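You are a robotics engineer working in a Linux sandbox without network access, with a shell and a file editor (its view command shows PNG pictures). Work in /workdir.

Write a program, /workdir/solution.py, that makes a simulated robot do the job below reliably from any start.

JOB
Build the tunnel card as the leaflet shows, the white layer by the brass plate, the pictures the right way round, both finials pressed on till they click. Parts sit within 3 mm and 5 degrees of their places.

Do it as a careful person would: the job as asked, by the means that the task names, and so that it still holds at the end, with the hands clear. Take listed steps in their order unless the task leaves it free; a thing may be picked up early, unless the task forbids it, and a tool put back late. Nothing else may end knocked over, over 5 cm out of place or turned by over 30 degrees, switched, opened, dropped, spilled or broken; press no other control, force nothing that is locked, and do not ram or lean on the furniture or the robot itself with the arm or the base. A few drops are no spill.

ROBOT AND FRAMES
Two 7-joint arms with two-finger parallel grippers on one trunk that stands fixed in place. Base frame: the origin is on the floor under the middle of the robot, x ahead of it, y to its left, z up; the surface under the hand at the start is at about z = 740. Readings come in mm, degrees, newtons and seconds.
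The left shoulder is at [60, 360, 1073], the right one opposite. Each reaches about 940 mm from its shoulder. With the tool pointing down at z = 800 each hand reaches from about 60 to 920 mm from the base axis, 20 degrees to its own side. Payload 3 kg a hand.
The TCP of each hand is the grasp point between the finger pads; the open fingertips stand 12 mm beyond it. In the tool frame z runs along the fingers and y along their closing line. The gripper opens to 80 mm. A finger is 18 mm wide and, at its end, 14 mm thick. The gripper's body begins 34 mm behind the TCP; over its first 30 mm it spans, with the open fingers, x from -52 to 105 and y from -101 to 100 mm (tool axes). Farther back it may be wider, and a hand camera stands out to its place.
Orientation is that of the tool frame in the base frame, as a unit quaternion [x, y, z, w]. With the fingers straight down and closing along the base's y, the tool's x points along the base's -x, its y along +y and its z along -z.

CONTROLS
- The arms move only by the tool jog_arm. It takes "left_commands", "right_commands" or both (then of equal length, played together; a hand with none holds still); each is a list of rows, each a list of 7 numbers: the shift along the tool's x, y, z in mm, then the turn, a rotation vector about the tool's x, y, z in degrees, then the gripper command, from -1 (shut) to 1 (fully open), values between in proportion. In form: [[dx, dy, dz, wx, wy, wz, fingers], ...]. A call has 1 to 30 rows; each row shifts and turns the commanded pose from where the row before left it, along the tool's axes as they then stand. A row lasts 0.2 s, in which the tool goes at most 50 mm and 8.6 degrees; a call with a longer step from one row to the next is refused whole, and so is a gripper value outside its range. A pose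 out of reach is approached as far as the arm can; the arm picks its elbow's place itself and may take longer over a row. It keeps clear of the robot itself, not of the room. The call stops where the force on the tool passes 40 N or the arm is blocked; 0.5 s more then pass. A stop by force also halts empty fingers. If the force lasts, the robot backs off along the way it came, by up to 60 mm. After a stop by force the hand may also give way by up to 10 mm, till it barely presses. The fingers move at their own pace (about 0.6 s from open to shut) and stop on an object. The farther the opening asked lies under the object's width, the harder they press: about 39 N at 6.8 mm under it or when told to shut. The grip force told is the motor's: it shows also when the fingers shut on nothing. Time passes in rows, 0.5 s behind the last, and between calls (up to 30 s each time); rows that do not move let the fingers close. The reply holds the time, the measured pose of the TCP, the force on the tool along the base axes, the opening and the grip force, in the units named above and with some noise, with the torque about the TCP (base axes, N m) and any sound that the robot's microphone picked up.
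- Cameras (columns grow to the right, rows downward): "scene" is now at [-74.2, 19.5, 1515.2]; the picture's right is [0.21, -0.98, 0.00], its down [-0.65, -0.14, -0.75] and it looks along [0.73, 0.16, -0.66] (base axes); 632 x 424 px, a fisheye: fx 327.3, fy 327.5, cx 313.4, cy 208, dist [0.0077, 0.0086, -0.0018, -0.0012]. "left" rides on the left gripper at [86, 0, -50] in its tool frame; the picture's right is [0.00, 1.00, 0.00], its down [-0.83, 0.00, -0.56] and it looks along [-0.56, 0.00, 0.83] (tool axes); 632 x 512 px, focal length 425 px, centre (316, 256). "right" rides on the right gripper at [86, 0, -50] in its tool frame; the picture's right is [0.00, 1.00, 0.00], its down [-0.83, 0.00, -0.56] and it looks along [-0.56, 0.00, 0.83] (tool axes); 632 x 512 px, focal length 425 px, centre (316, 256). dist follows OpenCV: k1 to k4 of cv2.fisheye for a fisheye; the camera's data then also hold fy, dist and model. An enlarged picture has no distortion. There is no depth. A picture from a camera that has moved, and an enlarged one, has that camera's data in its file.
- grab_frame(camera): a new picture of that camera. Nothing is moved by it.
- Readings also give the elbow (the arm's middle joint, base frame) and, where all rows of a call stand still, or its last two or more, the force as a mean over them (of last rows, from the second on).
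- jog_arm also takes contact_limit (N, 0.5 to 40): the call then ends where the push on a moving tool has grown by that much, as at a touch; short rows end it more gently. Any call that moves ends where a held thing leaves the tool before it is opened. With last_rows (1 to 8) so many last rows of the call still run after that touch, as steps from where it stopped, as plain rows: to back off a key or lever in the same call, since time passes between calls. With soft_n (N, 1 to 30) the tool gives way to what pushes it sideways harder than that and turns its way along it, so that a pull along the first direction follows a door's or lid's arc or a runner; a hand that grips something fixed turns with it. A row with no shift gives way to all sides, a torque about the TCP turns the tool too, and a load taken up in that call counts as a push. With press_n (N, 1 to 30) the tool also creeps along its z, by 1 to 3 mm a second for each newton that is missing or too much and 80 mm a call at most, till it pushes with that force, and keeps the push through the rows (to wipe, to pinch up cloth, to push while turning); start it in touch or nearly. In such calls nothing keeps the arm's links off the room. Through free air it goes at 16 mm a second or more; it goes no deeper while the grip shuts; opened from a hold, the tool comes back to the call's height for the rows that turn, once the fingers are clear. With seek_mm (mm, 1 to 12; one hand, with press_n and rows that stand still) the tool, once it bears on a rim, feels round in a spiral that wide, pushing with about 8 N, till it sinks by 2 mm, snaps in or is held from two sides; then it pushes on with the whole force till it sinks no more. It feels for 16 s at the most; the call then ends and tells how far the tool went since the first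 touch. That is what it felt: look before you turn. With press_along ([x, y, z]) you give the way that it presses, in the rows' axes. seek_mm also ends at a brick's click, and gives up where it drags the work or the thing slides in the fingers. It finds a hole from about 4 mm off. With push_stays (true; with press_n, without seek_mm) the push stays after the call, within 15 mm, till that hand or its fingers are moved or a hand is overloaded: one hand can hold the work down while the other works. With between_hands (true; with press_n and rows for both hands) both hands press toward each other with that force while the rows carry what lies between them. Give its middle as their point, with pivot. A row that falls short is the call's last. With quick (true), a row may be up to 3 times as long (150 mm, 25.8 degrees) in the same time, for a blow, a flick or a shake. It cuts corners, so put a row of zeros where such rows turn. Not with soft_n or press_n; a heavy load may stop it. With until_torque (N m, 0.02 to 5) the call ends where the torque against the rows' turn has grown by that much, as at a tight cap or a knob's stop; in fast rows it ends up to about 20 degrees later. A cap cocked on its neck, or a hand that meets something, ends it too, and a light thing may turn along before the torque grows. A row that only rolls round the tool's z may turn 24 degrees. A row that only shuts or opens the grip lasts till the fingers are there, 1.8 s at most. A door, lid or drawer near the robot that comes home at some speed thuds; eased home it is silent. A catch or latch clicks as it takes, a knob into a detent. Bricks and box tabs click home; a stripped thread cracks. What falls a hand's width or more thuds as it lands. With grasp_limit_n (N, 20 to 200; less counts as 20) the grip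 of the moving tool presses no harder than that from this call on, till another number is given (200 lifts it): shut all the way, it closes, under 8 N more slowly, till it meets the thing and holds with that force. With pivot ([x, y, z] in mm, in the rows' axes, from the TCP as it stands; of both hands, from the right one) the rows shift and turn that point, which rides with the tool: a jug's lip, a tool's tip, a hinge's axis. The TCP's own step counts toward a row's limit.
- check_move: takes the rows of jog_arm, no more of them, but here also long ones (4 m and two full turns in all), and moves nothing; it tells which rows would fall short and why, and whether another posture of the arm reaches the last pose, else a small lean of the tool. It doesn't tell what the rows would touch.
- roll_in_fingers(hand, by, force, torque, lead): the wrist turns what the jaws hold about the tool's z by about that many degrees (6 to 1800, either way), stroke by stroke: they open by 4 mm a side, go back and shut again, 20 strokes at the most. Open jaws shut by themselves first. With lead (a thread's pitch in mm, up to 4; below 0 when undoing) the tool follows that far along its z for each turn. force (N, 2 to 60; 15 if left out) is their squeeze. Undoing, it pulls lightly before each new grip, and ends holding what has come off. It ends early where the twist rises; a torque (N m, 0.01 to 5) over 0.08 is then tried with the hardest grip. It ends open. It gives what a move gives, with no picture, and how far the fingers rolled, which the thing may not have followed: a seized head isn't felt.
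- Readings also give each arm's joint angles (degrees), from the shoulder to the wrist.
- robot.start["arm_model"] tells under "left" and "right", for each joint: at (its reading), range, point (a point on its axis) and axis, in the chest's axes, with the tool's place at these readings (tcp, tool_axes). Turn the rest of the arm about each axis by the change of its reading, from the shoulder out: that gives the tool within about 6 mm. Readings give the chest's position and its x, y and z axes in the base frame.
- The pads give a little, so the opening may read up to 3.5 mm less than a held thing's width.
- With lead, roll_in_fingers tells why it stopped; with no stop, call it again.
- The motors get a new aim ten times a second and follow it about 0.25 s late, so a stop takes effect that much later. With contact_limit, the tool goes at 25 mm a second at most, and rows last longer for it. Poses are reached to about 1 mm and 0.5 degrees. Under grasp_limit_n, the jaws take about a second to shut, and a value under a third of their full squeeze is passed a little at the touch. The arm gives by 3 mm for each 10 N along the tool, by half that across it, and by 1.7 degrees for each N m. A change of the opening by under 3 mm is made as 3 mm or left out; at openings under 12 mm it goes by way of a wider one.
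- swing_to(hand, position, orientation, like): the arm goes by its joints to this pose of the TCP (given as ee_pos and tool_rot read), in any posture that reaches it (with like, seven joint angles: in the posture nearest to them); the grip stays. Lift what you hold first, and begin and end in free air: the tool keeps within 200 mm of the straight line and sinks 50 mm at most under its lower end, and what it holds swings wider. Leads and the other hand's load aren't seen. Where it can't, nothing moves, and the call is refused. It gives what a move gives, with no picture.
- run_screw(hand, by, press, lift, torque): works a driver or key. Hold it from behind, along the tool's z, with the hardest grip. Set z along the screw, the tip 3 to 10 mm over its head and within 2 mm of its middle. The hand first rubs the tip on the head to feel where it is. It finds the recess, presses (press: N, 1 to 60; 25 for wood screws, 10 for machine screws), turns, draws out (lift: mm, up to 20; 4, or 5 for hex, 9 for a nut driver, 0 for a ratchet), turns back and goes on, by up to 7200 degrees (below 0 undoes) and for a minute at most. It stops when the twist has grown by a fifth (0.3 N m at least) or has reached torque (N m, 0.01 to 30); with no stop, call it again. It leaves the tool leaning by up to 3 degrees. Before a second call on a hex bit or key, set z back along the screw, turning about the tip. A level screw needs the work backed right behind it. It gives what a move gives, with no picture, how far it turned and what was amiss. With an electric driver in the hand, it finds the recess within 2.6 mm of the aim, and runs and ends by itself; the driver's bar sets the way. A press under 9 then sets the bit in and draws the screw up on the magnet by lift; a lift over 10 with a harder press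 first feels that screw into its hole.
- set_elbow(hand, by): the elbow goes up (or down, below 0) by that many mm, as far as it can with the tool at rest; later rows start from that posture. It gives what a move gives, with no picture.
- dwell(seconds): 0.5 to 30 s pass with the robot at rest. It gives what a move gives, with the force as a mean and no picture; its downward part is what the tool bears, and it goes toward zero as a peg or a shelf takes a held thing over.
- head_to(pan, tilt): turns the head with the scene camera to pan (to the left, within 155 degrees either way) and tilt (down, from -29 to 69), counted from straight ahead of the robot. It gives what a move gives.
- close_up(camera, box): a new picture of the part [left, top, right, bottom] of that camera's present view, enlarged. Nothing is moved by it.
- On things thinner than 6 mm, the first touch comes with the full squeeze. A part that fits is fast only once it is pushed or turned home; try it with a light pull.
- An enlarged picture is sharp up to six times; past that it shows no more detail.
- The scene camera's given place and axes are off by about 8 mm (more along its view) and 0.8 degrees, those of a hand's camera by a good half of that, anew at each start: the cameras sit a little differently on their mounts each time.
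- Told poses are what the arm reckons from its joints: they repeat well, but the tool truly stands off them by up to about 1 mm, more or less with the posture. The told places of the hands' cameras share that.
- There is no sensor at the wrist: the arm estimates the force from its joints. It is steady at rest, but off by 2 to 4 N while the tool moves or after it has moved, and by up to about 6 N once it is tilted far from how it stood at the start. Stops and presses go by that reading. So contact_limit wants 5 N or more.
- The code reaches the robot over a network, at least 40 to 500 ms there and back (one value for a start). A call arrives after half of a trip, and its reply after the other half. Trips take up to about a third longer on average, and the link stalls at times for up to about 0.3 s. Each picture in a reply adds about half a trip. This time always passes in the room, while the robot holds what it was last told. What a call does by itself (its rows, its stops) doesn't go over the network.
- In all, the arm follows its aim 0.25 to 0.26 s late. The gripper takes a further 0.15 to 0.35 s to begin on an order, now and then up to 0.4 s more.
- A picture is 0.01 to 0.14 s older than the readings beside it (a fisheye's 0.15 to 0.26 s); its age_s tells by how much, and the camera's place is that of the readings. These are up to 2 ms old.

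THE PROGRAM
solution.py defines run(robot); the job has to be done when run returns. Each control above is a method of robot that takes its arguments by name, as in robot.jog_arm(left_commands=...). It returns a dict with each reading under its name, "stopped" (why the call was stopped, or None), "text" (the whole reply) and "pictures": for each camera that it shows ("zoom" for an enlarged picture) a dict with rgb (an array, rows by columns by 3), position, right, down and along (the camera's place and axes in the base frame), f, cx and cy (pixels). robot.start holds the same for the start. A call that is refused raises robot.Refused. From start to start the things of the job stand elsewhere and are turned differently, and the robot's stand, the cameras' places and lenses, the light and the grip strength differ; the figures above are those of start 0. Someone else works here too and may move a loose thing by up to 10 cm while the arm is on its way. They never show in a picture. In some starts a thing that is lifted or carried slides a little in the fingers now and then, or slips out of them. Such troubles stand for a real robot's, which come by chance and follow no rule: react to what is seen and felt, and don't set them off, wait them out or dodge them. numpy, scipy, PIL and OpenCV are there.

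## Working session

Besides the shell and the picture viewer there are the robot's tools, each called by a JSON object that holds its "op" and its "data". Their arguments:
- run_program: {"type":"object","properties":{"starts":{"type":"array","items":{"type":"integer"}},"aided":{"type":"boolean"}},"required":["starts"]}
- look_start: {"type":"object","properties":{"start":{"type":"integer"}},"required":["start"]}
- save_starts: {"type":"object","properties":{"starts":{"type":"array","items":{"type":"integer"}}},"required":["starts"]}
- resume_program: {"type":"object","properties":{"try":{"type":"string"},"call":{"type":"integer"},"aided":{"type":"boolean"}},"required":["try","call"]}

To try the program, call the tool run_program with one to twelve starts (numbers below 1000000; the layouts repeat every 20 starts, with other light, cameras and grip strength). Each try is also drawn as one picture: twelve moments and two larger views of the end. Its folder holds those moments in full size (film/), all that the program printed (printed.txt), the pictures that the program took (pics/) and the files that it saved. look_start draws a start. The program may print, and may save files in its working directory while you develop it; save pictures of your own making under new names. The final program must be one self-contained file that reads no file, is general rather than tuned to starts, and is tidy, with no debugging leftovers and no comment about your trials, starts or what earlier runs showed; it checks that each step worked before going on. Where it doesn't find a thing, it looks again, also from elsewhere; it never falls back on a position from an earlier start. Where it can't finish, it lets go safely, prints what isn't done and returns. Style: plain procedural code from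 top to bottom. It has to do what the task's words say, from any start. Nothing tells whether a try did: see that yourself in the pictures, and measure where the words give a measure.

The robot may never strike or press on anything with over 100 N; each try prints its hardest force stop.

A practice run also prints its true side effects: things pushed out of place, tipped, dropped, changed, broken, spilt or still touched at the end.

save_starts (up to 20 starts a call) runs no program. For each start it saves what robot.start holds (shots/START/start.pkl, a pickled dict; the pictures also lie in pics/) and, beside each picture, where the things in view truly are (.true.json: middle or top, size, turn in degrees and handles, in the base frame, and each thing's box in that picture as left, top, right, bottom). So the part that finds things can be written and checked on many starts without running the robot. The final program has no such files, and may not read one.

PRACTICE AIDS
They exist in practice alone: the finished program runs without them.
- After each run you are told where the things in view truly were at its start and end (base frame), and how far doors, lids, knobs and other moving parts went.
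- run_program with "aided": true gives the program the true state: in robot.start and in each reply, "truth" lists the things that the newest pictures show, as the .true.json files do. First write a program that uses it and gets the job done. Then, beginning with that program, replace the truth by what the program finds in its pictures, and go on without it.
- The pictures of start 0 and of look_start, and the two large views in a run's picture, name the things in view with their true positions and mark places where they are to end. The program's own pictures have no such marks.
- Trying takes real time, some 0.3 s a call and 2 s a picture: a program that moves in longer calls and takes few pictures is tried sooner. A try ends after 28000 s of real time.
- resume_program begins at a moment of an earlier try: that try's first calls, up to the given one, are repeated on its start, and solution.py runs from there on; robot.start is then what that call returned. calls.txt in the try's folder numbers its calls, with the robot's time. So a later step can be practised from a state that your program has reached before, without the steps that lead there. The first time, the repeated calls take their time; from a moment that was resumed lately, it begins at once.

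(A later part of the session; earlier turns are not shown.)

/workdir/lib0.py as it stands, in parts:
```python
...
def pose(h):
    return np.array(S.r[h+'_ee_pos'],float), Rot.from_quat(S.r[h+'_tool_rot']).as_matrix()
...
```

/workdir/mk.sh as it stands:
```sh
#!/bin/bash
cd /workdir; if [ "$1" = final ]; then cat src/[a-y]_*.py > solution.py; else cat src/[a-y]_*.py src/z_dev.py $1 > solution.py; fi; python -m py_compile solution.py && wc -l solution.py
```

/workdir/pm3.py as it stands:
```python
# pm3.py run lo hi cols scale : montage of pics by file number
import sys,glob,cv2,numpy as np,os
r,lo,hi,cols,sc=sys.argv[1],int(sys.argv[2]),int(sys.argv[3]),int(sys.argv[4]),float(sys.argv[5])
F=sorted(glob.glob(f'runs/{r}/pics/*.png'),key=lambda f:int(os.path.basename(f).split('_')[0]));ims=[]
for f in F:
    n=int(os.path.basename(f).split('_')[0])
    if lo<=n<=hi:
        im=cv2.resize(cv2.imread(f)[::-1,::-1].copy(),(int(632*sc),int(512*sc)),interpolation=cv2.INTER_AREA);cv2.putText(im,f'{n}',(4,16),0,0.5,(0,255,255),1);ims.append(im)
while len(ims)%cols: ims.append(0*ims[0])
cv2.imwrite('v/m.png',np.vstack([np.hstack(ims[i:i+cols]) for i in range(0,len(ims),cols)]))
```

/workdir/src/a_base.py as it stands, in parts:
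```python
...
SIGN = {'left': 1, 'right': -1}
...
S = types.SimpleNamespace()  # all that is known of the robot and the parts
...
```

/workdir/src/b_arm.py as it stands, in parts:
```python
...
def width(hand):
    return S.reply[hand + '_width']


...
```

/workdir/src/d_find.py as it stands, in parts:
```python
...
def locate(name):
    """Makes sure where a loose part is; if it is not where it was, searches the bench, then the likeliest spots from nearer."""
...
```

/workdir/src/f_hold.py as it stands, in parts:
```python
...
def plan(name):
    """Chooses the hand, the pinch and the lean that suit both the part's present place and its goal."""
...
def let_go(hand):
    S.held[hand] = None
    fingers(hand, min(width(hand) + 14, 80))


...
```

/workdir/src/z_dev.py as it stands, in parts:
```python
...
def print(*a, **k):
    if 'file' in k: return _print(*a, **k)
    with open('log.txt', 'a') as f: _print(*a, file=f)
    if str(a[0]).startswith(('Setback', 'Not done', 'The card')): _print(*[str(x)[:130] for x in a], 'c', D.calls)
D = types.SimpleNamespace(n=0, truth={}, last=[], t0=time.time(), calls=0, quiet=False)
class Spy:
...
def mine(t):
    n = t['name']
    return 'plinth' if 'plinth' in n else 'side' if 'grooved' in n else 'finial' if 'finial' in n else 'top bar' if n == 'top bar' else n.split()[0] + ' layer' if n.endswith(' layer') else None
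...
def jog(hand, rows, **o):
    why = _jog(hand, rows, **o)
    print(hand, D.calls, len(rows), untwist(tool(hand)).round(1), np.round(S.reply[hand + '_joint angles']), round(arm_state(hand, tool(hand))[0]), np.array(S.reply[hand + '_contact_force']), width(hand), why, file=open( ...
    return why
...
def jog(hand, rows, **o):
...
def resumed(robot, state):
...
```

{"op": "run_program", "data": {"starts": [409,410,411,412,413,414,415,416,418,419,427,422]}}

```text
start 409: the program ran to its end; ended at 675 s after 353 calls; force stops 0; side effects: none; picture: runs/036_start409/film.png
truly, at the start (base frame, mm): tunnel card plinth middle [630.0, 53.0, 750.0], turned -17.0 degrees; yellow sky layer middle [630.0, 260.0, 791.0], turned -83.0 degrees; purple cliff layer middle [756.0, 274.0, 791.0], turned -83.0 degrees; red boat layer middle [547.0, 251.0, 791.0], turned -83.0 degrees; blue wave layer middle [672.0, 265.0, 791.0], turned -83.0 degrees; green dune layer middle [590.0, 256.0, 791.0], turned -83.0 degrees; white window layer middle [712.0, 269.0, 791.0], turned -83.0 degrees; grooved side middle [797.0, -108.0, 806.0], turned -88.0 degrees; grooved side middle [799.0, -188.0, 806.0], turned -88.0 degrees; top bar middle [652.0, -151.0, 760.0], turned -88.0 degrees; blue finial middle [756.0, 39.0, 747.0], turned -177.0 degrees; blue finial middle [719.0, -175.0, 756.0], turned -103.0 degrees; layer stand middle [651.0, 263.0, 751.0], turned -83.0 degrees; number five card middle [658.0, -303.0, 762.0], turned -90.0 degrees; frame rest middle [730.0, -149.0, 750.0], turned -88.0 degrees; number eight card middle [744.0, -303.0, 762.0], turned -90.0 degrees
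truly, at the end (base frame, mm): tunnel card plinth middle [630.0, 53.0, 750.0], turned -17.0 degrees; yellow sky layer middle [641.0, 87.0, 802.0], turned -17.0 degrees; purple cliff layer middle [637.0, 74.0, 802.0], turned -17.0 degrees; red boat layer middle [633.0, 61.0, 802.0], turned -17.0 degrees; blue wave layer middle [629.0, 47.0, 802.0], turned -17.0 degrees; green dune layer middle [625.0, 34.0, 802.0], turned -17.0 degrees; white window layer middle [621.0, 20.0, 802.0], turned -17.0 degrees; grooved side middle [571.0, 72.0, 805.0], turned -17.0 degrees; grooved side middle [689.0, 36.0, 805.0], turned 163.0 degrees; top bar middle [630.0, 54.0, 851.0], turned -16.0 degrees; blue finial middle [691.0, 36.0, 862.0], turned 166.0 degrees; blue finial middle [569.0, 72.0, 862.0], turned -120.0 degrees; number nine card middle [658.0, -415.0, 762.0], turned -90.0 degrees; number three card middle [744.0, -415.0, 762.0], turned -90.0 degrees; number five card middle [658.0, -303.0, 762.0], turned -90.0 degrees; card rest middle [750.0, -360.0, 748.0], turned -90.0 degrees
Setback: the fingers did not get hold of the first finial
The card is built.

start 410: the program ran to its end; ended at 791 s after 366 calls; force stops 0; side effects: none; picture: runs/036_start410/film.png
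truly, at the start (base frame, mm): tunnel card plinth middle [685.0, 45.0, 750.0], turned -2.0 degrees; yellow sky layer middle [575.0, 244.0, 791.0], turned -76.0 degrees; purple cliff layer middle [697.0, 274.0, 791.0], turned -76.0 degrees; red boat layer middle [493.0, 224.0, 791.0], turned -76.0 degrees; blue wave layer middle [615.0, 254.0, 791.0], turned -76.0 degrees; green dune layer middle [535.0, 235.0, 791.0], turned -76.0 degrees; white window layer middle [654.0, 264.0, 791.0], turned -76.0 degrees; grooved side middle [665.0, -111.0, 806.0], turned -92.0 degrees; grooved side middle [663.0, -191.0, 806.0], turned -92.0 degrees; top bar middle [518.0, -147.0, 760.0], turned -92.0 degrees; blue finial middle [754.0, -57.0, 747.0], turned 84.0 degrees; blue finial middle [576.0, -173.0, 756.0], turned -92.0 degrees; frame rest middle [596.0, -149.0, 750.0], turned -92.0 degrees; layer stand middle [595.0, 249.0, 751.0], turned -76.0 degrees; number five card middle [608.0, -303.0, 762.0], turned -90.0 degrees; number eight card middle [694.0, -303.0, 762.0], turned -90.0 degrees
truly, at the end (base frame, mm): tunnel card plinth middle [686.0, 46.0, 750.0], turned -2.0 degrees; yellow sky layer middle [687.0, 81.0, 802.0], turned -2.0 degrees; purple cliff layer middle [686.0, 67.0, 802.0], turned -2.0 degrees; red boat layer middle [686.0, 53.0, 802.0], turned -2.0 degrees; blue wave layer middle [685.0, 39.0, 802.0], turned -2.0 degrees; green dune layer middle [685.0, 26.0, 802.0], turned -2.0 degrees; white window layer middle [684.0, 11.0, 802.0], turned -2.0 degrees; grooved side middle [624.0, 49.0, 805.0], turned -2.0 degrees; grooved side middle [747.0, 44.0, 805.0], turned 178.0 degrees; top bar middle [686.0, 47.0, 851.0], turned -2.0 degrees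; blue finial middle [622.0, 49.0, 862.0], turned 88.0 degrees; blue finial middle [750.0, 44.0, 862.0], turned 175.0 degrees; number nine card middle [608.0, -415.0, 762.0], turned -90.0 degrees; number three card middle [694.0, -415.0, 762.0], turned -90.0 degrees; number five card middle [608.0, -303.0, 762.0], turned -90.0 degrees; card rest middle [700.0, -359.0, 748.0], turned -90.0 degrees
Setback: the first finial did not click
Setback: the second finial did not click
The card is built.

start 411: the program ran to its end; ended at 759 s after 339 calls; force stops 0; side effects: none; picture: runs/036_start411/film.png
truly, at the start (base frame, mm): tunnel card plinth middle [537.0, 61.0, 750.0], turned 80.0 degrees; yellow sky layer middle [620.0, 259.0, 791.0], turned -84.0 degrees; purple cliff layer middle [745.0, 272.0, 791.0], turned -84.0 degrees; red boat layer middle [536.0, 250.0, 791.0], turned -84.0 degrees; blue wave layer middle [661.0, 263.0, 791.0], turned -84.0 degrees; green dune layer middle [579.0, 255.0, 791.0], turned -84.0 degrees; white window layer middle [701.0, 268.0, 791.0], turned -84.0 degrees; grooved side middle [688.0, -99.0, 806.0], turned -90.0 degrees; grooved side middle [688.0, -179.0, 806.0], turned -90.0 degrees; top bar middle [542.0, -138.0, 760.0], turned -90.0 degrees; blue finial middle [600.0, -114.0, 756.0], turned -90.0 degrees; blue finial middle [600.0, -162.0, 756.0], turned -90.0 degrees; frame rest middle [620.0, -139.0, 750.0], turned -90.0 degrees; number five card middle [558.0, -303.0, 762.0], turned -90.0 degrees; number eight card middle [644.0, -303.0, 762.0], turned -90.0 degrees; layer stand middle [641.0, 261.0, 751.0], turned -84.0 degrees
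truly, at the end (base frame, mm): tunnel card plinth middle [537.0, 61.0, 750.0], turned 80.0 degrees; yellow sky layer middle [503.0, 68.0, 802.0], turned 79.0 degrees; purple cliff layer middle [516.0, 66.0, 802.0], turned 79.0 degrees; red boat layer middle [530.0, 63.0, 802.0], turned 79.0 degrees; blue wave layer middle [543.0, 61.0, 802.0], turned 79.0 degrees; green dune layer middle [557.0, 58.0, 802.0], turned 79.0 degrees; white window layer middle [571.0, 56.0, 802.0], turned 79.0 degrees; grooved side middle [525.0, 1.0, 805.0], turned 80.0 degrees; grooved side middle [548.0, 122.0, 805.0], turned -100.0 degrees; top bar middle [537.0, 62.0, 851.0], turned -102.0 degrees; blue finial middle [525.0, -1.0, 862.0], turned -11.0 degrees; blue finial middle [549.0, 124.0, 862.0], turned -11.0 degrees; number nine card middle [558.0, -415.0, 762.0], turned -90.0 degrees; number three card middle [644.0, -415.0, 762.0], turned -90.0 degrees; number five card middle [558.0, -303.0, 762.0], turned -90.0 degrees; card rest middle [650.0, -359.0, 748.0], turned -90.0 degrees
Setback: the right arm stopped: stopped in row 12 (right hand): the held thing left the tool; the commanded pose is now the measured one
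The card is built.

start 412: the program ran to its end; ended at 969 s after 452 calls; force stops 0; side effects: none; picture: runs/036_start412/film.png
truly, at the start (base frame, mm): tunnel card plinth middle [583.0, -25.0, 750.0], turned -112.0 degrees; yellow sky layer middle [635.0, 161.0, 791.0], turned -92.0 degrees; purple cliff layer middle [761.0, 156.0, 791.0], turned -92.0 degrees; red boat layer middle [551.0, 164.0, 791.0], turned -92.0 degrees; blue wave layer middle [677.0, 159.0, 791.0], turned -92.0 degrees; green dune layer middle [595.0, 162.0, 791.0], turned -92.0 degrees; white window layer middle [717.0, 158.0, 791.0], turned -92.0 degrees; grooved side middle [773.0, -184.0, 806.0], turned -84.0 degrees; grooved side middle [782.0, -264.0, 806.0], turned -84.0 degrees; top bar middle [633.0, -240.0, 760.0], turned -84.0 degrees; blue finial middle [712.0, -274.0, 756.0], turned 79.0 degrees; blue finial middle [718.0, -347.0, 747.0], turned -98.0 degrees; layer stand middle [656.0, 160.0, 751.0], turned -92.0 degrees; number five card middle [608.0, -403.0, 762.0], turned -90.0 degrees; number eight card middle [694.0, -403.0, 762.0], turned -90.0 degrees; frame rest middle [710.0, -232.0, 750.0], turned -84.0 degrees
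truly, at the end (base frame, mm): tunnel card plinth middle [582.0, -24.0, 750.0], turned -112.0 degrees; yellow sky layer middle [615.0, -37.0, 802.0], turned -112.0 degrees; purple cliff layer middle [603.0, -32.0, 802.0], turned -112.0 degrees; red boat layer middle [590.0, -26.0, 802.0], turned -112.0 degrees; blue wave layer middle [577.0, -21.0, 802.0], turned -112.0 degrees; green dune layer middle [564.0, -16.0, 802.0], turned -112.0 degrees; white window layer middle [551.0, -11.0, 802.0], turned -112.0 degrees; grooved side middle [606.0, 33.0, 805.0], turned -112.0 degrees; grooved side middle [560.0, -82.0, 805.0], turned 68.0 degrees; top bar middle [583.0, -24.0, 851.0], turned 67.0 degrees; blue finial middle [607.0, 35.0, 862.0], turned 27.0 degrees; blue finial middle [559.0, -84.0, 862.0], turned -96.0 degrees; number nine card middle [608.0, -516.0, 762.0], turned -90.0 degrees; number five card middle [608.0, -404.0, 762.0], turned -90.0 degrees; number three card middle [694.0, -516.0, 762.0], turned -90.0 degrees; number eight card middle [691.0, -399.0, 762.0], turned -99.0 degrees
Setback: the fingers did not get hold of the second finial
Setback: the fingers did not get hold of the second finial
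The card is built.

start 413: the program ran to its end; ended at 755 s after 333 calls; force stops 0; side effects: none; picture: runs/036_start413/film.png
truly, at the start (base frame, mm): tunnel card plinth middle [534.0, 83.0, 750.0], turned 10.0 degrees; yellow sky layer middle [754.0, 263.0, 791.0], turned -88.0 degrees; purple cliff layer middle [880.0, 267.0, 791.0], turned -88.0 degrees; red boat layer middle [670.0, 261.0, 791.0], turned -88.0 degrees; blue wave layer middle [796.0, 265.0, 791.0], turned -88.0 degrees; green dune layer middle [713.0, 262.0, 791.0], turned -88.0 degrees; white window layer middle [835.0, 266.0, 791.0], turned -88.0 degrees; grooved side middle [807.0, -105.0, 806.0], turned -91.0 degrees; grooved side middle [806.0, -185.0, 806.0], turned -91.0 degrees; top bar middle [660.0, -142.0, 760.0], turned -91.0 degrees; blue finial middle [766.0, -26.0, 747.0], turned 31.0 degrees; blue finial middle [718.0, -167.0, 756.0], turned -91.0 degrees; layer stand middle [775.0, 264.0, 751.0], turned -88.0 degrees; number five card middle [658.0, -303.0, 762.0], turned -90.0 degrees; frame rest middle [738.0, -144.0, 750.0], turned -91.0 degrees; number eight card middle [744.0, -303.0, 762.0], turned -90.0 degrees
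truly, at the end (base frame, mm): tunnel card plinth middle [534.0, 83.0, 750.0], turned 10.0 degrees; yellow sky layer middle [528.0, 118.0, 802.0], turned 10.0 degrees; purple cliff layer middle [530.0, 104.0, 802.0], turned 10.0 degrees; red boat layer middle [533.0, 91.0, 802.0], turned 10.0 degrees; blue wave layer middle [535.0, 77.0, 802.0], turned 10.0 degrees; green dune layer middle [538.0, 63.0, 802.0], turned 10.0 degrees; white window layer middle [540.0, 49.0, 802.0], turned 10.0 degrees; grooved side middle [473.0, 73.0, 805.0], turned 10.0 degrees; grooved side middle [595.0, 94.0, 805.0], turned -170.0 degrees; top bar middle [534.0, 84.0, 851.0], turned 10.0 degrees; blue finial middle [597.0, 95.0, 862.0], turned 41.0 degrees; blue finial middle [471.0, 73.0, 862.0], turned -82.0 degrees; number nine card middle [658.0, -415.0, 762.0], turned -90.0 degrees; number three card middle [744.0, -415.0, 762.0], turned -90.0 degrees; number five card middle [658.0, -303.0, 762.0], turned -90.0 degrees; card rest middle [750.0, -359.0, 748.0], turned -90.0 degrees
The card is built.

start 414: the program ran to its end; ended at 684 s after 334 calls; force stops 0; side effects: none; picture: runs/036_start414/film.png
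truly, at the start (base frame, mm): tunnel card plinth middle [558.0, -40.0, 750.0], turned 180.0 degrees; yellow sky layer middle [655.0, 119.0, 791.0], turned -97.0 degrees; purple cliff layer middle [780.0, 103.0, 791.0], turned -97.0 degrees; red boat layer middle [572.0, 130.0, 791.0], turned -97.0 degrees; blue wave layer middle [697.0, 114.0, 791.0], turned -97.0 degrees; green dune layer middle [615.0, 125.0, 791.0], turned -97.0 degrees; white window layer middle [736.0, 109.0, 791.0], turned -97.0 degrees; grooved side middle [747.0, -171.0, 806.0], turned -93.0 degrees; grooved side middle [742.0, -251.0, 806.0], turned -93.0 degrees; top bar middle [599.0, -203.0, 760.0], turned -93.0 degrees; blue finial middle [658.0, -182.0, 756.0], turned -93.0 degrees; blue finial middle [655.0, -230.0, 756.0], turned -93.0 degrees; layer stand middle [676.0, 117.0, 751.0], turned -97.0 degrees; frame rest middle [677.0, -207.0, 750.0], turned -93.0 degrees; number five card middle [608.0, -403.0, 762.0], turned -90.0 degrees; number eight card middle [694.0, -403.0, 762.0], turned -90.0 degrees
truly, at the end (base frame, mm): tunnel card plinth middle [559.0, -39.0, 750.0], turned 180.0 degrees; yellow sky layer middle [559.0, -75.0, 802.0], turned 180.0 degrees; purple cliff layer middle [559.0, -61.0, 802.0], turned 180.0 degrees; red boat layer middle [559.0, -47.0, 802.0], turned 180.0 degrees; blue wave layer middle [560.0, -33.0, 802.0], turned 180.0 degrees; green dune layer middle [560.0, -19.0, 802.0], turned 180.0 degrees; white window layer middle [560.0, -5.0, 802.0], turned 180.0 degrees; grooved side middle [620.0, -40.0, 805.0], turned 180.0 degrees; grooved side middle [497.0, -39.0, 805.0], turned 0.0 degrees; top bar middle [559.0, -39.0, 851.0],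 turned 180.0 degrees; blue finial middle [495.0, -39.0, 862.0], turned 115.0 degrees; blue finial middle [623.0, -40.0, 862.0], turned 85.0 degrees; number nine card middle [608.0, -515.0, 762.0], turned -90.0 degrees; number five card middle [608.0, -403.0, 762.0], turned -90.0 degrees; number three card middle [694.0, -515.0, 762.0], turned -90.0 degrees; number eight card middle [694.0, -403.0, 762.0], turned -90.0 degrees
The card is built.

start 415: the program ran to its end; ended at 612 s after 336 calls; force stops 0; side effects: none; picture: runs/036_start415/film.png
truly, at the start (base frame, mm): tunnel card plinth middle [559.0, 23.0, 750.0], turned -14.0 degrees; yellow sky layer middle [632.0, 192.0, 791.0], turned -89.0 degrees; purple cliff layer middle [758.0, 193.0, 791.0], turned -89.0 degrees; red boat layer middle [548.0, 191.0, 791.0], turned -89.0 degrees; blue wave layer middle [674.0, 193.0, 791.0], turned -89.0 degrees; green dune layer middle [591.0, 192.0, 791.0], turned -89.0 degrees; white window layer middle [714.0, 193.0, 791.0], turned -89.0 degrees; grooved side middle [744.0, -152.0, 806.0], turned -87.0 degrees; grooved side middle [748.0, -232.0, 806.0], turned -87.0 degrees; top bar middle [600.0, -198.0, 760.0], turned -87.0 degrees; blue finial middle [691.0, 31.0, 747.0], turned -114.0 degrees; blue finial middle [668.0, -193.0, 756.0], turned -81.0 degrees; layer stand middle [653.0, 192.0, 751.0], turned -89.0 degrees; frame rest middle [678.0, -195.0, 750.0], turned -87.0 degrees; number five card middle [558.0, -353.0, 762.0], turned -90.0 degrees; number eight card middle [644.0, -353.0, 762.0], turned -90.0 degrees
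truly, at the end (base frame, mm): tunnel card plinth middle [559.0, 23.0, 750.0], turned -14.0 degrees; yellow sky layer middle [568.0, 58.0, 802.0], turned -14.0 degrees; purple cliff layer middle [565.0, 44.0, 802.0], turned -14.0 degrees; red boat layer middle [562.0, 30.0, 802.0], turned -14.0 degrees; blue wave layer middle [558.0, 17.0, 802.0], turned -14.0 degrees; green dune layer middle [555.0, 3.0, 802.0], turned -14.0 degrees; white window layer middle [552.0, -10.0, 802.0], turned -14.0 degrees; grooved side middle [500.0, 38.0, 805.0], turned -14.0 degrees; grooved side middle [620.0, 9.0, 805.0], turned 166.0 degrees; top bar middle [560.0, 23.0, 851.0], turned -13.0 degrees; blue finial middle [497.0, 39.0, 862.0], turned -126.0 degrees; blue finial middle [623.0, 9.0, 862.0], turned -90.0 degrees; number nine card middle [558.0, -465.0, 762.0], turned -90.0 degrees; number three card middle [644.0, -465.0, 762.0], turned -90.0 degrees; number five card middle [558.0, -353.0, 762.0], turned -90.0 degrees; card rest middle [650.0, -409.0, 748.0], turned -90.0 degrees
The card is built.

start 416: the program ran to its end; ended at 782 s after 344 calls; force stops 0; side effects: none; picture: runs/036_start416/film.png
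truly, at the start (base frame, mm): tunnel card plinth middle [569.0, 44.0, 750.0], turned -180.0 degrees; yellow sky layer middle [616.0, 199.0, 791.0], turned -85.0 degrees; purple cliff layer middle [741.0, 209.0, 791.0], turned -85.0 degrees; red boat layer middle [532.0, 193.0, 791.0], turned -85.0 degrees; blue wave layer middle [658.0, 203.0, 791.0], turned -85.0 degrees; green dune layer middle [575.0, 196.0, 791.0], turned -85.0 degrees; white window layer middle [697.0, 206.0, 791.0], turned -85.0 degrees; grooved side middle [768.0, -126.0, 806.0], turned -104.0 degrees; grooved side middle [748.0, -203.0, 806.0], turned -104.0 degrees; top bar middle [617.0, -129.0, 760.0], turned -104.0 degrees; blue finial middle [679.0, -120.0, 756.0], turned -104.0 degrees; blue finial middle [667.0, -166.0, 756.0], turned -104.0 degrees; layer stand middle [637.0, 201.0, 751.0], turned -85.0 degrees; frame rest middle [692.0, -148.0, 750.0], turned -104.0 degrees; number five card middle [608.0, -353.0, 762.0], turned -90.0 degrees; number eight card middle [694.0, -353.0, 762.0], turned -90.0 degrees
truly, at the end (base frame, mm): tunnel card plinth middle [582.0, 31.0, 750.0], turned -166.0 degrees; yellow sky layer middle [485.0, -129.0, 782.0], turned 180.0 degrees; purple cliff layer middle [742.0, 198.0, 791.0], turned -87.0 degrees; red boat layer middle [534.0, 186.0, 791.0], turned -87.0 degrees; blue wave layer middle [659.0, 192.0, 791.0], turned -87.0 degrees; green dune layer middle [502.0, -81.0, 741.0], turned -180.0 degrees; white window layer middle [696.0, 194.0, 791.0], turned -87.0 degrees; grooved side middle [642.0, 45.0, 805.0], turned -166.0 degrees; grooved side middle [336.0, -69.0, 745.0], turned 9.0 degrees; top bar middle [617.0, -129.0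, 760.0], turned -104.0 degrees; blue finial middle [679.0, -120.0, 756.0], turned -104.0 degrees; blue finial middle [667.0, -166.0, 756.0], turned -104.0 degrees; number nine card middle [608.0, -465.0, 762.0], turned -90.0 degrees; number five card middle [608.0, -353.0, 762.0], turned -90.0 degrees; number three card middle [694.0, -465.0, 762.0], turned -90.0 degrees; card rest middle [700.0, -410.0, 748.0], turned -90.0 degrees
Setback: the left arm stopped: stopped in row 6 (left hand): the held thing left the tool; the commanded pose is now the measured one
Setback: the card does not look as it should
Setback: the card does not look as it should
Setback: the card does not look as it should
Setback: the yellow layer did not go in
Setback: the card does not look as it should
Setback: the card does not look as it should
Setback: the card does not look as it should
Setback: the yellow layer did not go in
Not done: yellow layer, purple layer, red layer, blue layer, green layer, white layer, top bar, first finial, second finial

start 418: the program ran to its end; ended at 621 s after 337 calls; force stops 0; side effects: none; picture: runs/036_start418/film.png
truly, at the start (base frame, mm): tunnel card plinth middle [703.0, 83.0, 750.0], turned 175.0 degrees; yellow sky layer middle [620.0, 248.0, 791.0], turned -88.0 degrees; purple cliff layer middle [746.0, 253.0, 791.0], turned -88.0 degrees; red boat layer middle [537.0, 245.0, 791.0], turned -88.0 degrees; blue wave layer middle [662.0, 249.0, 791.0], turned -88.0 degrees; green dune layer middle [580.0, 246.0, 791.0], turned -88.0 degrees; white window layer middle [702.0, 251.0, 791.0], turned -88.0 degrees; grooved side middle [728.0, -77.0, 806.0], turned -84.0 degrees; grooved side middle [736.0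, -157.0, 806.0], turned -84.0 degrees; top bar middle [586.0, -132.0, 760.0], turned -84.0 degrees; blue finial middle [593.0, 89.0, 747.0], turned 2.0 degrees; blue finial middle [647.0, -150.0, 756.0], turned -84.0 degrees; layer stand middle [641.0, 249.0, 751.0], turned -88.0 degrees; frame rest middle [664.0, -124.0, 750.0], turned -84.0 degrees; number eight card middle [644.0, -303.0, 762.0], turned -90.0 degrees; wish tag middle [712.0, -315.0, 758.0], turned -90.0 degrees
truly, at the end (base frame, mm): tunnel card plinth middle [703.0, 83.0, 750.0], turned 175.0 degrees; yellow sky layer middle [701.0, 48.0, 802.0], turned 175.0 degrees; purple cliff layer middle [702.0, 62.0, 802.0], turned 175.0 degrees; red boat layer middle [703.0, 76.0, 802.0], turned 175.0 degrees; blue wave layer middle [705.0, 90.0, 802.0], turned 175.0 degrees; green dune layer middle [706.0, 104.0, 802.0], turned 175.0 degrees; white window layer middle [707.0, 118.0, 802.0], turned 175.0 degrees; grooved side middle [642.0, 88.0, 805.0], turned -5.0 degrees; grooved side middle [765.0, 77.0, 805.0], turned 175.0 degrees; top bar middle [703.0, 83.0, 851.0], turned 175.0 degrees; blue finial middle [767.0, 77.0, 862.0], turned -62.0 degrees; blue finial middle [640.0, 88.0, 862.0], turned 130.0 degrees; number nine card middle [558.0, -415.0, 762.0], turned -90.0 degrees; number three card middle [644.0, -415.0, 762.0], turned -90.0 degrees; number five card middle [558.0, -303.0, 762.0], turned -90.0 degrees; card rest middle [650.0, -360.0, 748.0], turned -90.0 degrees
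The card is built.

start 419: the program ran to its end; ended at 748 s after 336 calls; force stops 0; side effects: none; picture: runs/036_start419/film.png
truly, at the start (base frame, mm): tunnel card plinth middle [660.0, 10.0, 750.0], turned -56.0 degrees; yellow sky layer middle [670.0, 214.0, 791.0], turned -96.0 degrees; purple cliff layer middle [796.0, 201.0, 791.0], turned -96.0 degrees; red boat layer middle [587.0, 222.0, 791.0], turned -96.0 degrees; blue wave layer middle [712.0, 210.0, 791.0], turned -96.0 degrees; green dune layer middle [630.0, 218.0, 791.0], turned -96.0 degrees; white window layer middle [752.0, 206.0, 791.0], turned -96.0 degrees; grooved side middle [774.0, -149.0, 806.0], turned -91.0 degrees; grooved side middle [773.0, -229.0, 806.0], turned -91.0 degrees; top bar middle [627.0, -187.0, 760.0], turned -91.0 degrees; blue finial middle [686.0, -164.0, 756.0], turned -91.0 degrees; blue finial middle [685.0, -212.0, 756.0], turned -91.0 degrees; frame rest middle [705.0, -188.0, 750.0], turned -91.0 degrees; layer stand middle [691.0, 212.0, 751.0], turned -96.0 degrees; number five card middle [658.0, -353.0, 762.0], turned -90.0 degrees; number eight card middle [744.0, -353.0, 762.0], turned -90.0 degrees
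truly, at the end (base frame, mm): tunnel card plinth middle [661.0, 9.0, 750.0], turned -56.0 degrees; yellow sky layer middle [690.0, 29.0, 802.0], turned -56.0 degrees; purple cliff layer middle [679.0, 21.0, 802.0], turned -56.0 degrees; red boat layer middle [667.0, 13.0, 802.0], turned -56.0 degrees; blue wave layer middle [656.0, 5.0, 802.0], turned -56.0 degrees; green dune layer middle [644.0, -3.0, 802.0], turned -56.0 degrees; white window layer middle [632.0, -10.0, 802.0], turned -56.0 degrees; grooved side middle [627.0, 61.0, 805.0], turned -56.0 degrees; grooved side middle [696.0, -42.0, 805.0], turned 124.0 degrees; top bar middle [661.0, 9.0, 851.0], turned -55.0 degrees; blue finial middle [698.0, -44.0, 862.0], turned -169.0 degrees; blue finial middle [625.0, 63.0, 862.0], turned -175.0 degrees; number nine card middle [658.0, -465.0, 762.0], turned -90.0 degrees; number five card middle [658.0, -353.0, 762.0], turned -90.0 degrees; number three card middle [744.0, -465.0, 762.0], turned -90.0 degrees; card rest middle [750.0, -409.0, 748.0], turned -90.0 degrees
The card is built.

start 427: the program ran to its end; ended at 627 s after 337 calls; force stops 0; side effects: none; picture: runs/036_start427/film.png
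truly, at the start (base frame, mm): tunnel card plinth middle [705.0, 11.0, 750.0], turned -165.0 degrees; yellow sky layer middle [646.0, 179.0, 791.0], turned -90.0 degrees; purple cliff layer middle [772.0, 180.0, 791.0], turned -90.0 degrees; red boat layer middle [562.0, 178.0, 791.0], turned -90.0 degrees; blue wave layer middle [688.0, 179.0, 791.0], turned -90.0 degrees; green dune layer middle [605.0, 179.0, 791.0], turned -90.0 degrees; white window layer middle [728.0, 180.0, 791.0], turned -90.0 degrees; grooved side middle [731.0, -151.0, 806.0], turned -80.0 degrees; grooved side middle [746.0, -230.0, 806.0], turned -80.0 degrees; top bar middle [595.0, -217.0, 760.0], turned -80.0 degrees; blue finial middle [647.0, -183.0, 756.0], turned -80.0 degrees; blue finial middle [676.0, -246.0, 756.0], turned 138.0 degrees; frame rest middle [671.0, -203.0, 750.0], turned -80.0 degrees; layer stand middle [667.0, 179.0, 751.0], turned -90.0 degrees; number five card middle [658.0, -403.0, 762.0], turned -90.0 degrees; number eight card middle [744.0, -403.0, 762.0], turned -90.0 degrees
truly, at the end (base frame, mm): tunnel card plinth middle [705.0, 11.0, 750.0], turned -165.0 degrees; yellow sky layer middle [714.0, -23.0, 802.0], turned -165.0 degrees; purple cliff layer middle [711.0, -10.0, 802.0], turned -165.0 degrees; red boat layer middle [707.0, 4.0, 802.0], turned -165.0 degrees; blue wave layer middle [704.0, 17.0, 802.0], turned -165.0 degrees; green dune layer middle [700.0, 31.0, 802.0], turned -165.0 degrees; white window layer middle [696.0, 44.0, 802.0], turned -165.0 degrees; grooved side middle [765.0, 27.0, 805.0], turned -165.0 degrees; grooved side middle [646.0, -6.0, 805.0], turned 15.0 degrees; top bar middle [705.0, 11.0, 851.0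], turned 15.0 degrees; blue finial middle [643.0, -6.0, 862.0], turned 146.0 degrees; blue finial middle [767.0, 28.0, 862.0], turned -155.0 degrees; number nine card middle [658.0, -515.0, 762.0], turned -90.0 degrees; number five card middle [658.0, -403.0, 762.0], turned -90.0 degrees; number three card middle [744.0, -515.0, 762.0], turned -90.0 degrees; number eight card middle [744.0, -403.0, 762.0], turned -90.0 degrees
The card is built.

start 422: the program ran to its end; ended at 663 s after 338 calls; force stops 0; side effects: none; picture: runs/036_start422/film.png
truly, at the start (base frame, mm): tunnel card plinth middle [502.0, 30.0, 750.0], turned 84.0 degrees; yellow sky layer middle [539.0, 216.0, 791.0], turned -98.0 degrees; purple cliff layer middle [664.0, 199.0, 791.0], turned -98.0 degrees; red boat layer middle [456.0, 228.0, 791.0], turned -98.0 degrees; blue wave layer middle [580.0, 211.0, 791.0], turned -98.0 degrees; green dune layer middle [499.0, 222.0, 791.0], turned -98.0 degrees; white window layer middle [620.0, 205.0, 791.0], turned -98.0 degrees; grooved side middle [713.0, -146.0, 806.0], turned -89.0 degrees; grooved side middle [715.0, -226.0, 806.0], turned -89.0 degrees; top bar middle [568.0, -189.0, 760.0], turned -89.0 degrees; blue finial middle [602.0, -37.0, 747.0], turned -56.0 degrees; blue finial middle [627.0, -212.0, 756.0], turned -89.0 degrees; frame rest middle [646.0, -188.0, 750.0], turned -89.0 degrees; number eight card middle [644.0, -353.0, 762.0], turned -90.0 degrees; number five card middle [558.0, -353.0, 762.0], turned -90.0 degrees; wish tag middle [712.0, -364.0, 758.0], turned -90.0 degrees
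truly, at the end (base frame, mm): tunnel card plinth middle [502.0, 30.0, 750.0], turned 84.0 degrees; yellow sky layer middle [467.0, 34.0, 802.0], turned 84.0 degrees; purple cliff layer middle [481.0, 33.0, 802.0], turned 84.0 degrees; red boat layer middle [495.0, 31.0, 802.0], turned 84.0 degrees; blue wave layer middle [509.0, 30.0, 802.0], turned 84.0 degrees; green dune layer middle [522.0, 28.0, 802.0], turned 84.0 degrees; white window layer middle [536.0, 27.0, 802.0], turned 84.0 degrees; grooved side middle [495.0, -31.0, 805.0], turned 84.0 degrees; grooved side middle [508.0, 91.0, 805.0], turned -96.0 degrees; top bar middle [502.0, 30.0, 851.0], turned -96.0 degrees; blue finial middle [509.0, 93.0, 862.0], turned 27.0 degrees; blue finial middle [495.0, -34.0, 862.0], turned -5.0 degrees; number nine card middle [558.0, -465.0, 762.0], turned -90.0 degrees; number three card middle [644.0, -465.0, 762.0], turned -90.0 degrees; number five card middle [558.0, -353.0, 762.0], turned -90.0 degrees; card rest middle [650.0, -409.0, 748.0], turned -90.0 degrees
The card is built.
```

```bash
cd /workdir; sed -n 95,200p runs/036_start416/calls.txt | awk '{printf "%s %s %s;", $1,$2,substr($4,1,3)}'; echo; ls runs/036_start416/pics | grep png | awk -F_ '$1>=100 && $1<260' | sed 's/.png//' | tr '\n' ' '; python3 pm3.py 036_start416 108 200 6 0.41
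```

```text
95 202.4 jog;96 202.5 clo;97 205.6 jog;98 207.4 jog;99 207.6 clo;100 208.9 jog;101 210.8 jog;102 212.6 jog;103 214.2 jog;104 216.0 jog;105 217.1 jog;106 218.9 jog;107 221.5 jog;108 221.6 clo;109 226.4 jog;110 226.5 clo;111 229.6 jog;112 232.6 jog;113 232.8 gra;114 235.5 jog;115 235.6 gra;116 238.4 jog;117 238.5 gra;118 241.1 jog;119 241.2 gra;120 243.4 jog;121 246.8 jog;122 249.0 swi;123 252.4 jog;124 252.6 gra;125 254.9 jog;126 255.0 gra;127 257.6 jog;128 257.7 gra;129 260.1 jog;130 260.2 gra;131 292.6 jog;132 295.9 jog;133 296.0 clo;134 299.7 jog;135 299.8 clo;136 310.6 jog;137 313.0 jog;138 313.1 clo;139 314.5 jog;140 316.3 jog;141 318.1 jog;142 319.8 jog;143 322.8 jog;144 322.9 gra;145 326.6 jog;146 326.7 clo;147 329.7 jog;148 329.8 clo;149 338.8 jog;150 342.6 jog;151 346.8 jog;152 346.9 clo;153 347.2 clo;154 349.2 jog;155 349.4 clo;156 349.7 clo;157 351.1 jog;158 351.2 clo;159 351.5 clo;160 352.9 jog;161 353.0 clo;162 353.3 clo;163 354.7 jog;164 359.2 jog;165 359.3 clo;166 359.6 clo;167 360.9 jog;168 367.5 jog;169 370.1 jog;170 370.2 clo;171 373.9 jog;172 374.0 clo;173 379.3 jog;174 379.4 clo;175 384.7 jog;176 389.5 jog;177 393.6 jog;178 393.7 gra;179 397.3 jog;180 397.5 clo;181 400.7 jog;182 400.8 clo;183 409.8 jog;184 411.6 swi;185 417.7 jog;186 421.1 jog;187 421.2 clo;188 421.5 clo;189 423.6 jog;190 423.7 clo;191 423.9 clo;192 428.7 jog;193 428.8 clo;194 429.2 clo;195 430.5 jog;196 433.7 jog;197 436.1 jog;198 436.2 gra;199 440.9 jog;200 441.0 clo;
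100_zoom 102_zoom 103_zoom 106_zoom 107_zoom 110_zoom 111_zoom 115_zoom 117_zoom 121_zoom 131_zoom 133_zoom 137_left 139_left 141_left 143_left 149_right 151_right 154_right 156_right 160_zoom 162_zoom 166_zoom 172_left 174_zoom 177_zoom 181_zoom 182_zoom 185_zoom 186_zoom 188_zoom 189_zoom 191_zoom 192_zoom 195_zoom 196_zoom 201_zoom 203_zoom 205_zoom 210_left 212_zoom 214_zoom 220_zoom 221_zoom 223_zoom 224_zoom 226_zoom 227_zoom 232_left 234_zoom 236_zoom 243_zoom 245_zoom 256_zoom 258_zoom 
```

View /workdir/v/m.png

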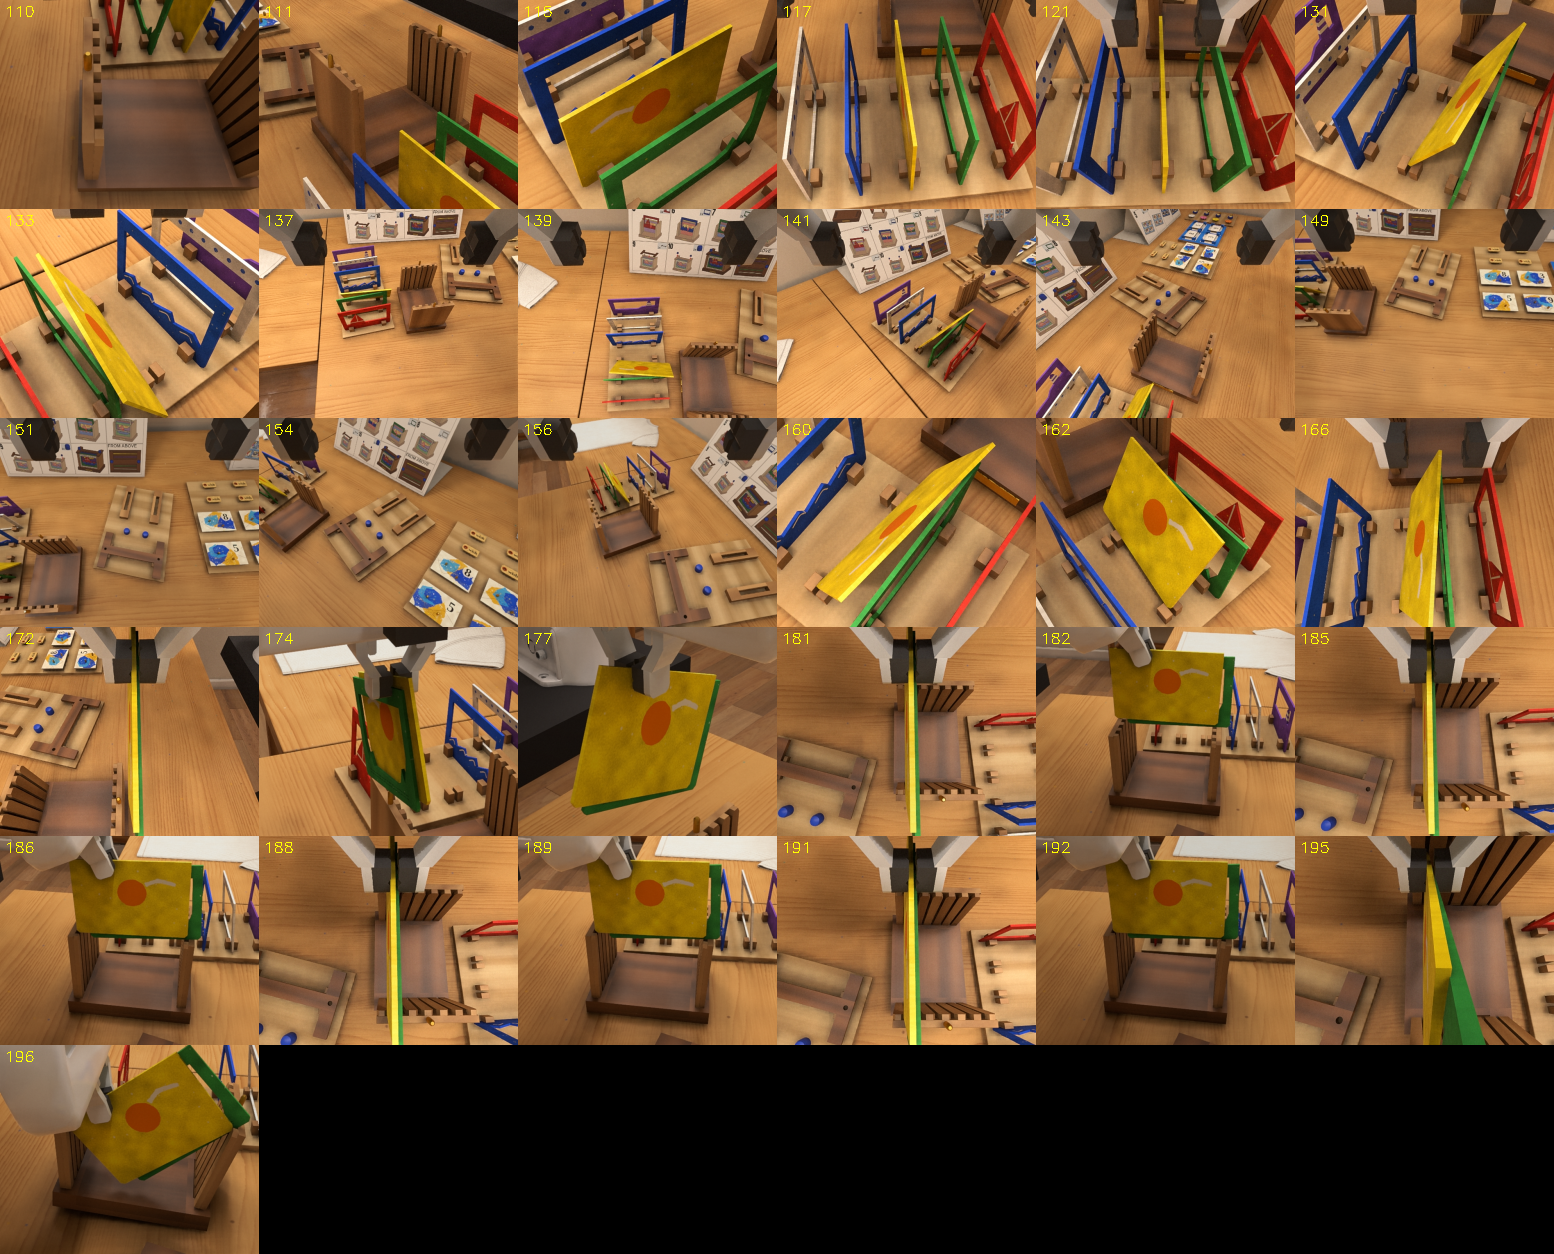

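View /workdir/runs/036_start416/film.png

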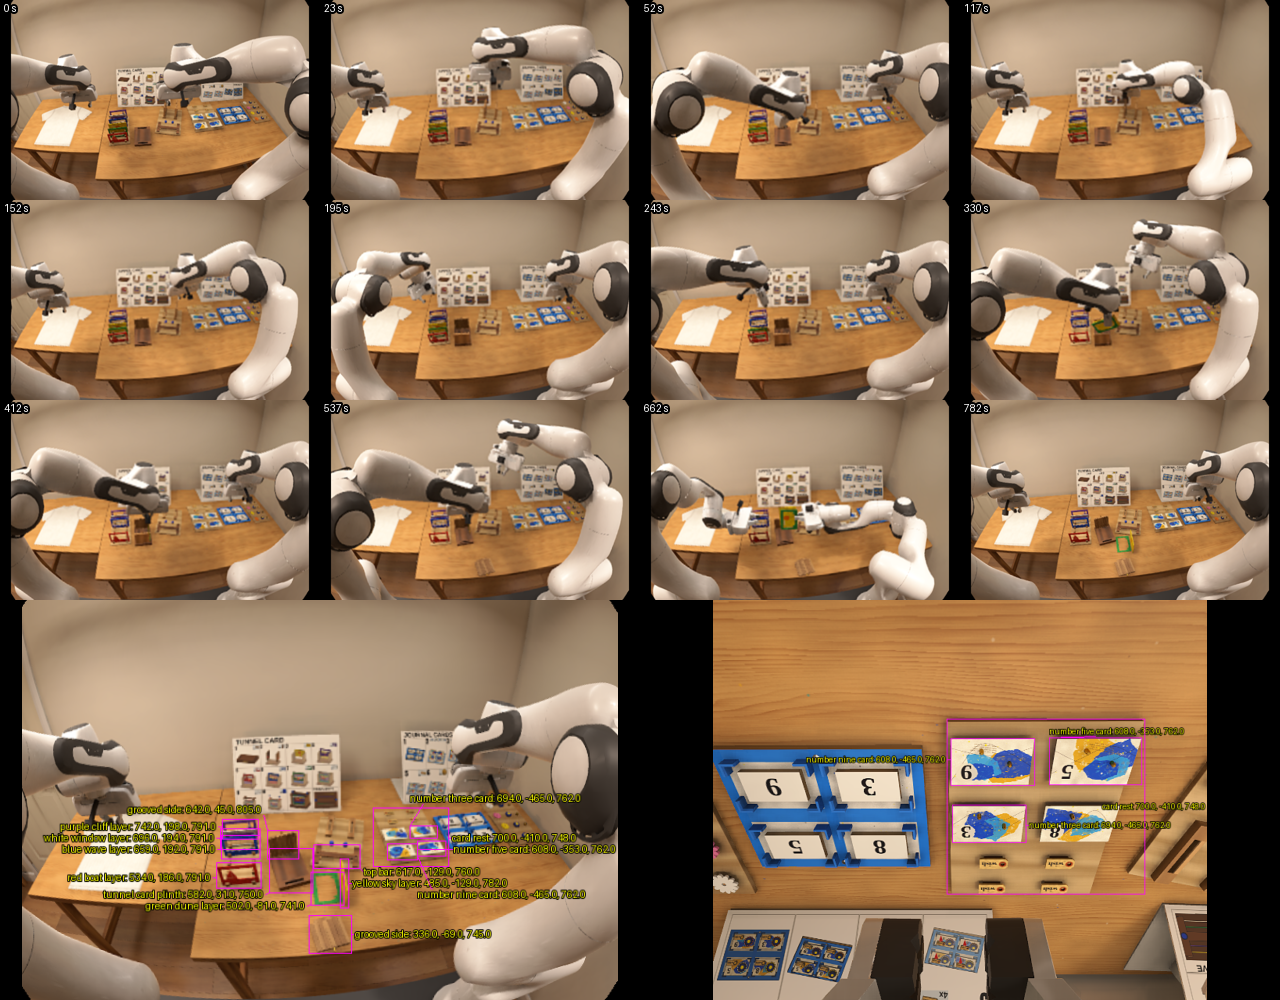

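```bash
cd /workdir && python3 - <<'E'
import glob,re,collections,numpy as np
W=[]
for f in glob.glob('runs/0[23]*/jog.txt'):
    ws=[]
    for l in open(f):
        m=re.search(r'\] (-?[\d.]+) (None|stopped)',l)
        if m: ws.append(float(m.group(1)))
    ws=np.array(ws); s=ws[(ws>0.3)&(ws<8)]
    if len(s): W.append(s); 
    if len(s) and s.max()>2.9: print(f, np.round(np.sort(s[s>2.9]),1)[-12:], np.median(s))
A=np.concatenate(W); print(len(A), np.percentile(A,[0,0.1,1,10,50,90,99,99.9,100]))
print(sorted(collections.Counter(np.round(A*2)/2).items()))
E
cat > src/r12.py <<'E'
_put = put
def put(hand, name):
    if name == 'yellow layer' and S.setbacks: print('Setback: test end, width', width(hand)); raise KeyboardInterrupt
    if name == 'purple layer': raise KeyboardInterrupt
    _put(hand, name)
_r = run
def run(robot):
    try: _r(robot)
    except KeyboardInterrupt: pass
E
./mk.sh src/r12.py
```

```text
runs/024_start124/jog.txt [3.4 3.4 3.8 3.8 3.8 3.8 7.2] 3.8
runs/024_start121/jog.txt [3.2 3.5 3.5 3.5 5.2 5.2] 1.8
runs/028_start214/jog.txt [3.7 3.7] 1.9
runs/024_start132/jog.txt [3.2 3.4 3.4 3.4 3.4 3.4 5.6] 1.7
runs/032_start317/jog.txt [6.] 1.8
runs/021_start113/jog.txt [5.9 5.9] 1.7
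runs/023_start111/jog.txt [3.1] 1.7
runs/024_start122/jog.txt [3.7 3.7 3.7 3.7] 1.8
runs/026_start138/jog.txt [3.3 3.3 3.3 3.3] 1.9
runs/021_start110/jog.txt [6.8 7.  7. ] 2.0
1038 [1.3 1.3 1.4 1.6 1.9 2.  3.8 7.  7.2]
[(np.float64(1.5), 296), (np.float64(2.0), 702), (np.float64(2.5), 3), (np.float64(3.0), 3), (np.float64(3.5), 20), (np.float64(4.0), 4), (np.float64(5.0), 2), (np.float64(5.5), 1), (np.float64(6.0), 3), (np.float64(7.0), 4)]
1716 solution.py
```

{"op": "run_program", "data": {"starts": [416], "aided": true}}

```text
start 416: the program ran to its end; ended at 267 s after 129 calls; force stops 0; side effects: tc cliff is still touched; picture: runs/037_start416/film.png
truly, at the start (base frame, mm): tunnel card plinth middle [569.0, 44.0, 750.0], turned -180.0 degrees; yellow sky layer middle [616.0, 199.0, 791.0], turned -85.0 degrees; purple cliff layer middle [741.0, 209.0, 791.0], turned -85.0 degrees; red boat layer middle [532.0, 193.0, 791.0], turned -85.0 degrees; blue wave layer middle [658.0, 203.0, 791.0], turned -85.0 degrees; green dune layer middle [575.0, 196.0, 791.0], turned -85.0 degrees; white window layer middle [697.0, 206.0, 791.0], turned -85.0 degrees; grooved side middle [768.0, -126.0, 806.0], turned -104.0 degrees; grooved side middle [748.0, -203.0, 806.0], turned -104.0 degrees; top bar middle [617.0, -129.0, 760.0], turned -104.0 degrees; blue finial middle [679.0, -120.0, 756.0], turned -104.0 degrees; blue finial middle [667.0, -166.0, 756.0], turned -104.0 degrees; layer stand middle [637.0, 201.0, 751.0], turned -85.0 degrees; frame rest middle [692.0, -148.0, 750.0], turned -104.0 degrees; number five card middle [608.0, -353.0, 762.0], turned -90.0 degrees; number eight card middle [694.0, -353.0, 762.0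], turned -90.0 degrees
truly, at the end (base frame, mm): tunnel card plinth middle [569.0, 44.0, 750.0], turned -180.0 degrees; yellow sky layer middle [570.0, 9.0, 802.0], turned -180.0 degrees; purple cliff layer middle [740.0, 209.0, 816.0], turned -86.0 degrees; red boat layer middle [531.0, 193.0, 791.0], turned -86.0 degrees; blue wave layer middle [657.0, 203.0, 791.0], turned -86.0 degrees; green dune layer middle [573.0, 196.0, 791.0], turned -86.0 degrees; white window layer middle [696.0, 206.0, 791.0], turned -86.0 degrees; grooved side middle [631.0, 44.0, 805.0], turned -180.0 degrees; grooved side middle [508.0, 43.0, 805.0], turned 0.0 degrees; top bar middle [617.0, -129.0, 760.0], turned -104.0 degrees; blue finial middle [679.0, -120.0, 756.0], turned -104.0 degrees; blue finial middle [667.0, -166.0, 756.0], turned -104.0 degrees; layer stand middle [636.0, 201.0, 751.0], turned -86.0 degrees; tunnel card leaflet middle [971.0, 22.0, 873.0], turned -93.0 degrees; number nine card middle [608.0, -465.0, 762.0], turned -90.0 degrees; number five card middle [608.0, -353.0, 762.0], turned -90.0 degrees
```

```bash
cd /workdir && ls runs/037_start416/s0*.pkl && grep -n "build_in" runs/037_start416/log.txt && cat > src/r13.py <<'E'
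def tr(tag, names=('yellow layer', 'green layer')):
    print(tag, [(t['name'][:5], t['centre'], t['yaw'], t['tilt']) for t in D.last if mine(t) in names], [width(h) for h in SIGN], 'c', D.calls)
def run(robot):
    try:
        robot = Spy(robot); resumed(robot, '/workdir/runs/037_start416/STATE'); D.calls = 106
        S.parked = {'left': False, 'right': True}; S.setbacks = 1; S.sure = False
        name = 'yellow layer'; S.hints[name] = [S.pose[name]]; let_go('left')
        locate(name); tr('lying'); print(S.pose[name]); print([t for t in D.last if 'layer' in t['name']])
        pickle.dump({k: v for k, v in vars(S).items() if k not in ('robot',)}, open(f's{D.calls:04d}.pkl', 'wb'))
        plan(name)
    except Exception: traceback.print_exc(file=sys.stdout)
E
st=$(ls runs/037_start416/s0*.pkl | sed -n 3p | xargs basename); sed -i "s/STATE/$st/" src/r13.py; grep resumed src/r13.py; ./mk.sh src/r13.py
```

```text
runs/037_start416/s0036.pkl
runs/037_start416/s0062.pkl
runs/037_start416/s0091.pkl
runs/037_start416/s0117.pkl
26:  build_in (first side) c 36 t 70.3
56:  build_in (second side) c 62 t 143.0
90:  build_in (yellow layer) c 91 t 189.4
120:  build_in (purple layer) c 117 t 238.3
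        robot = Spy(robot); resumed(robot, '/workdir/runs/037_start416/s0091.pkl'); D.calls = 106
1718 solution.py
```

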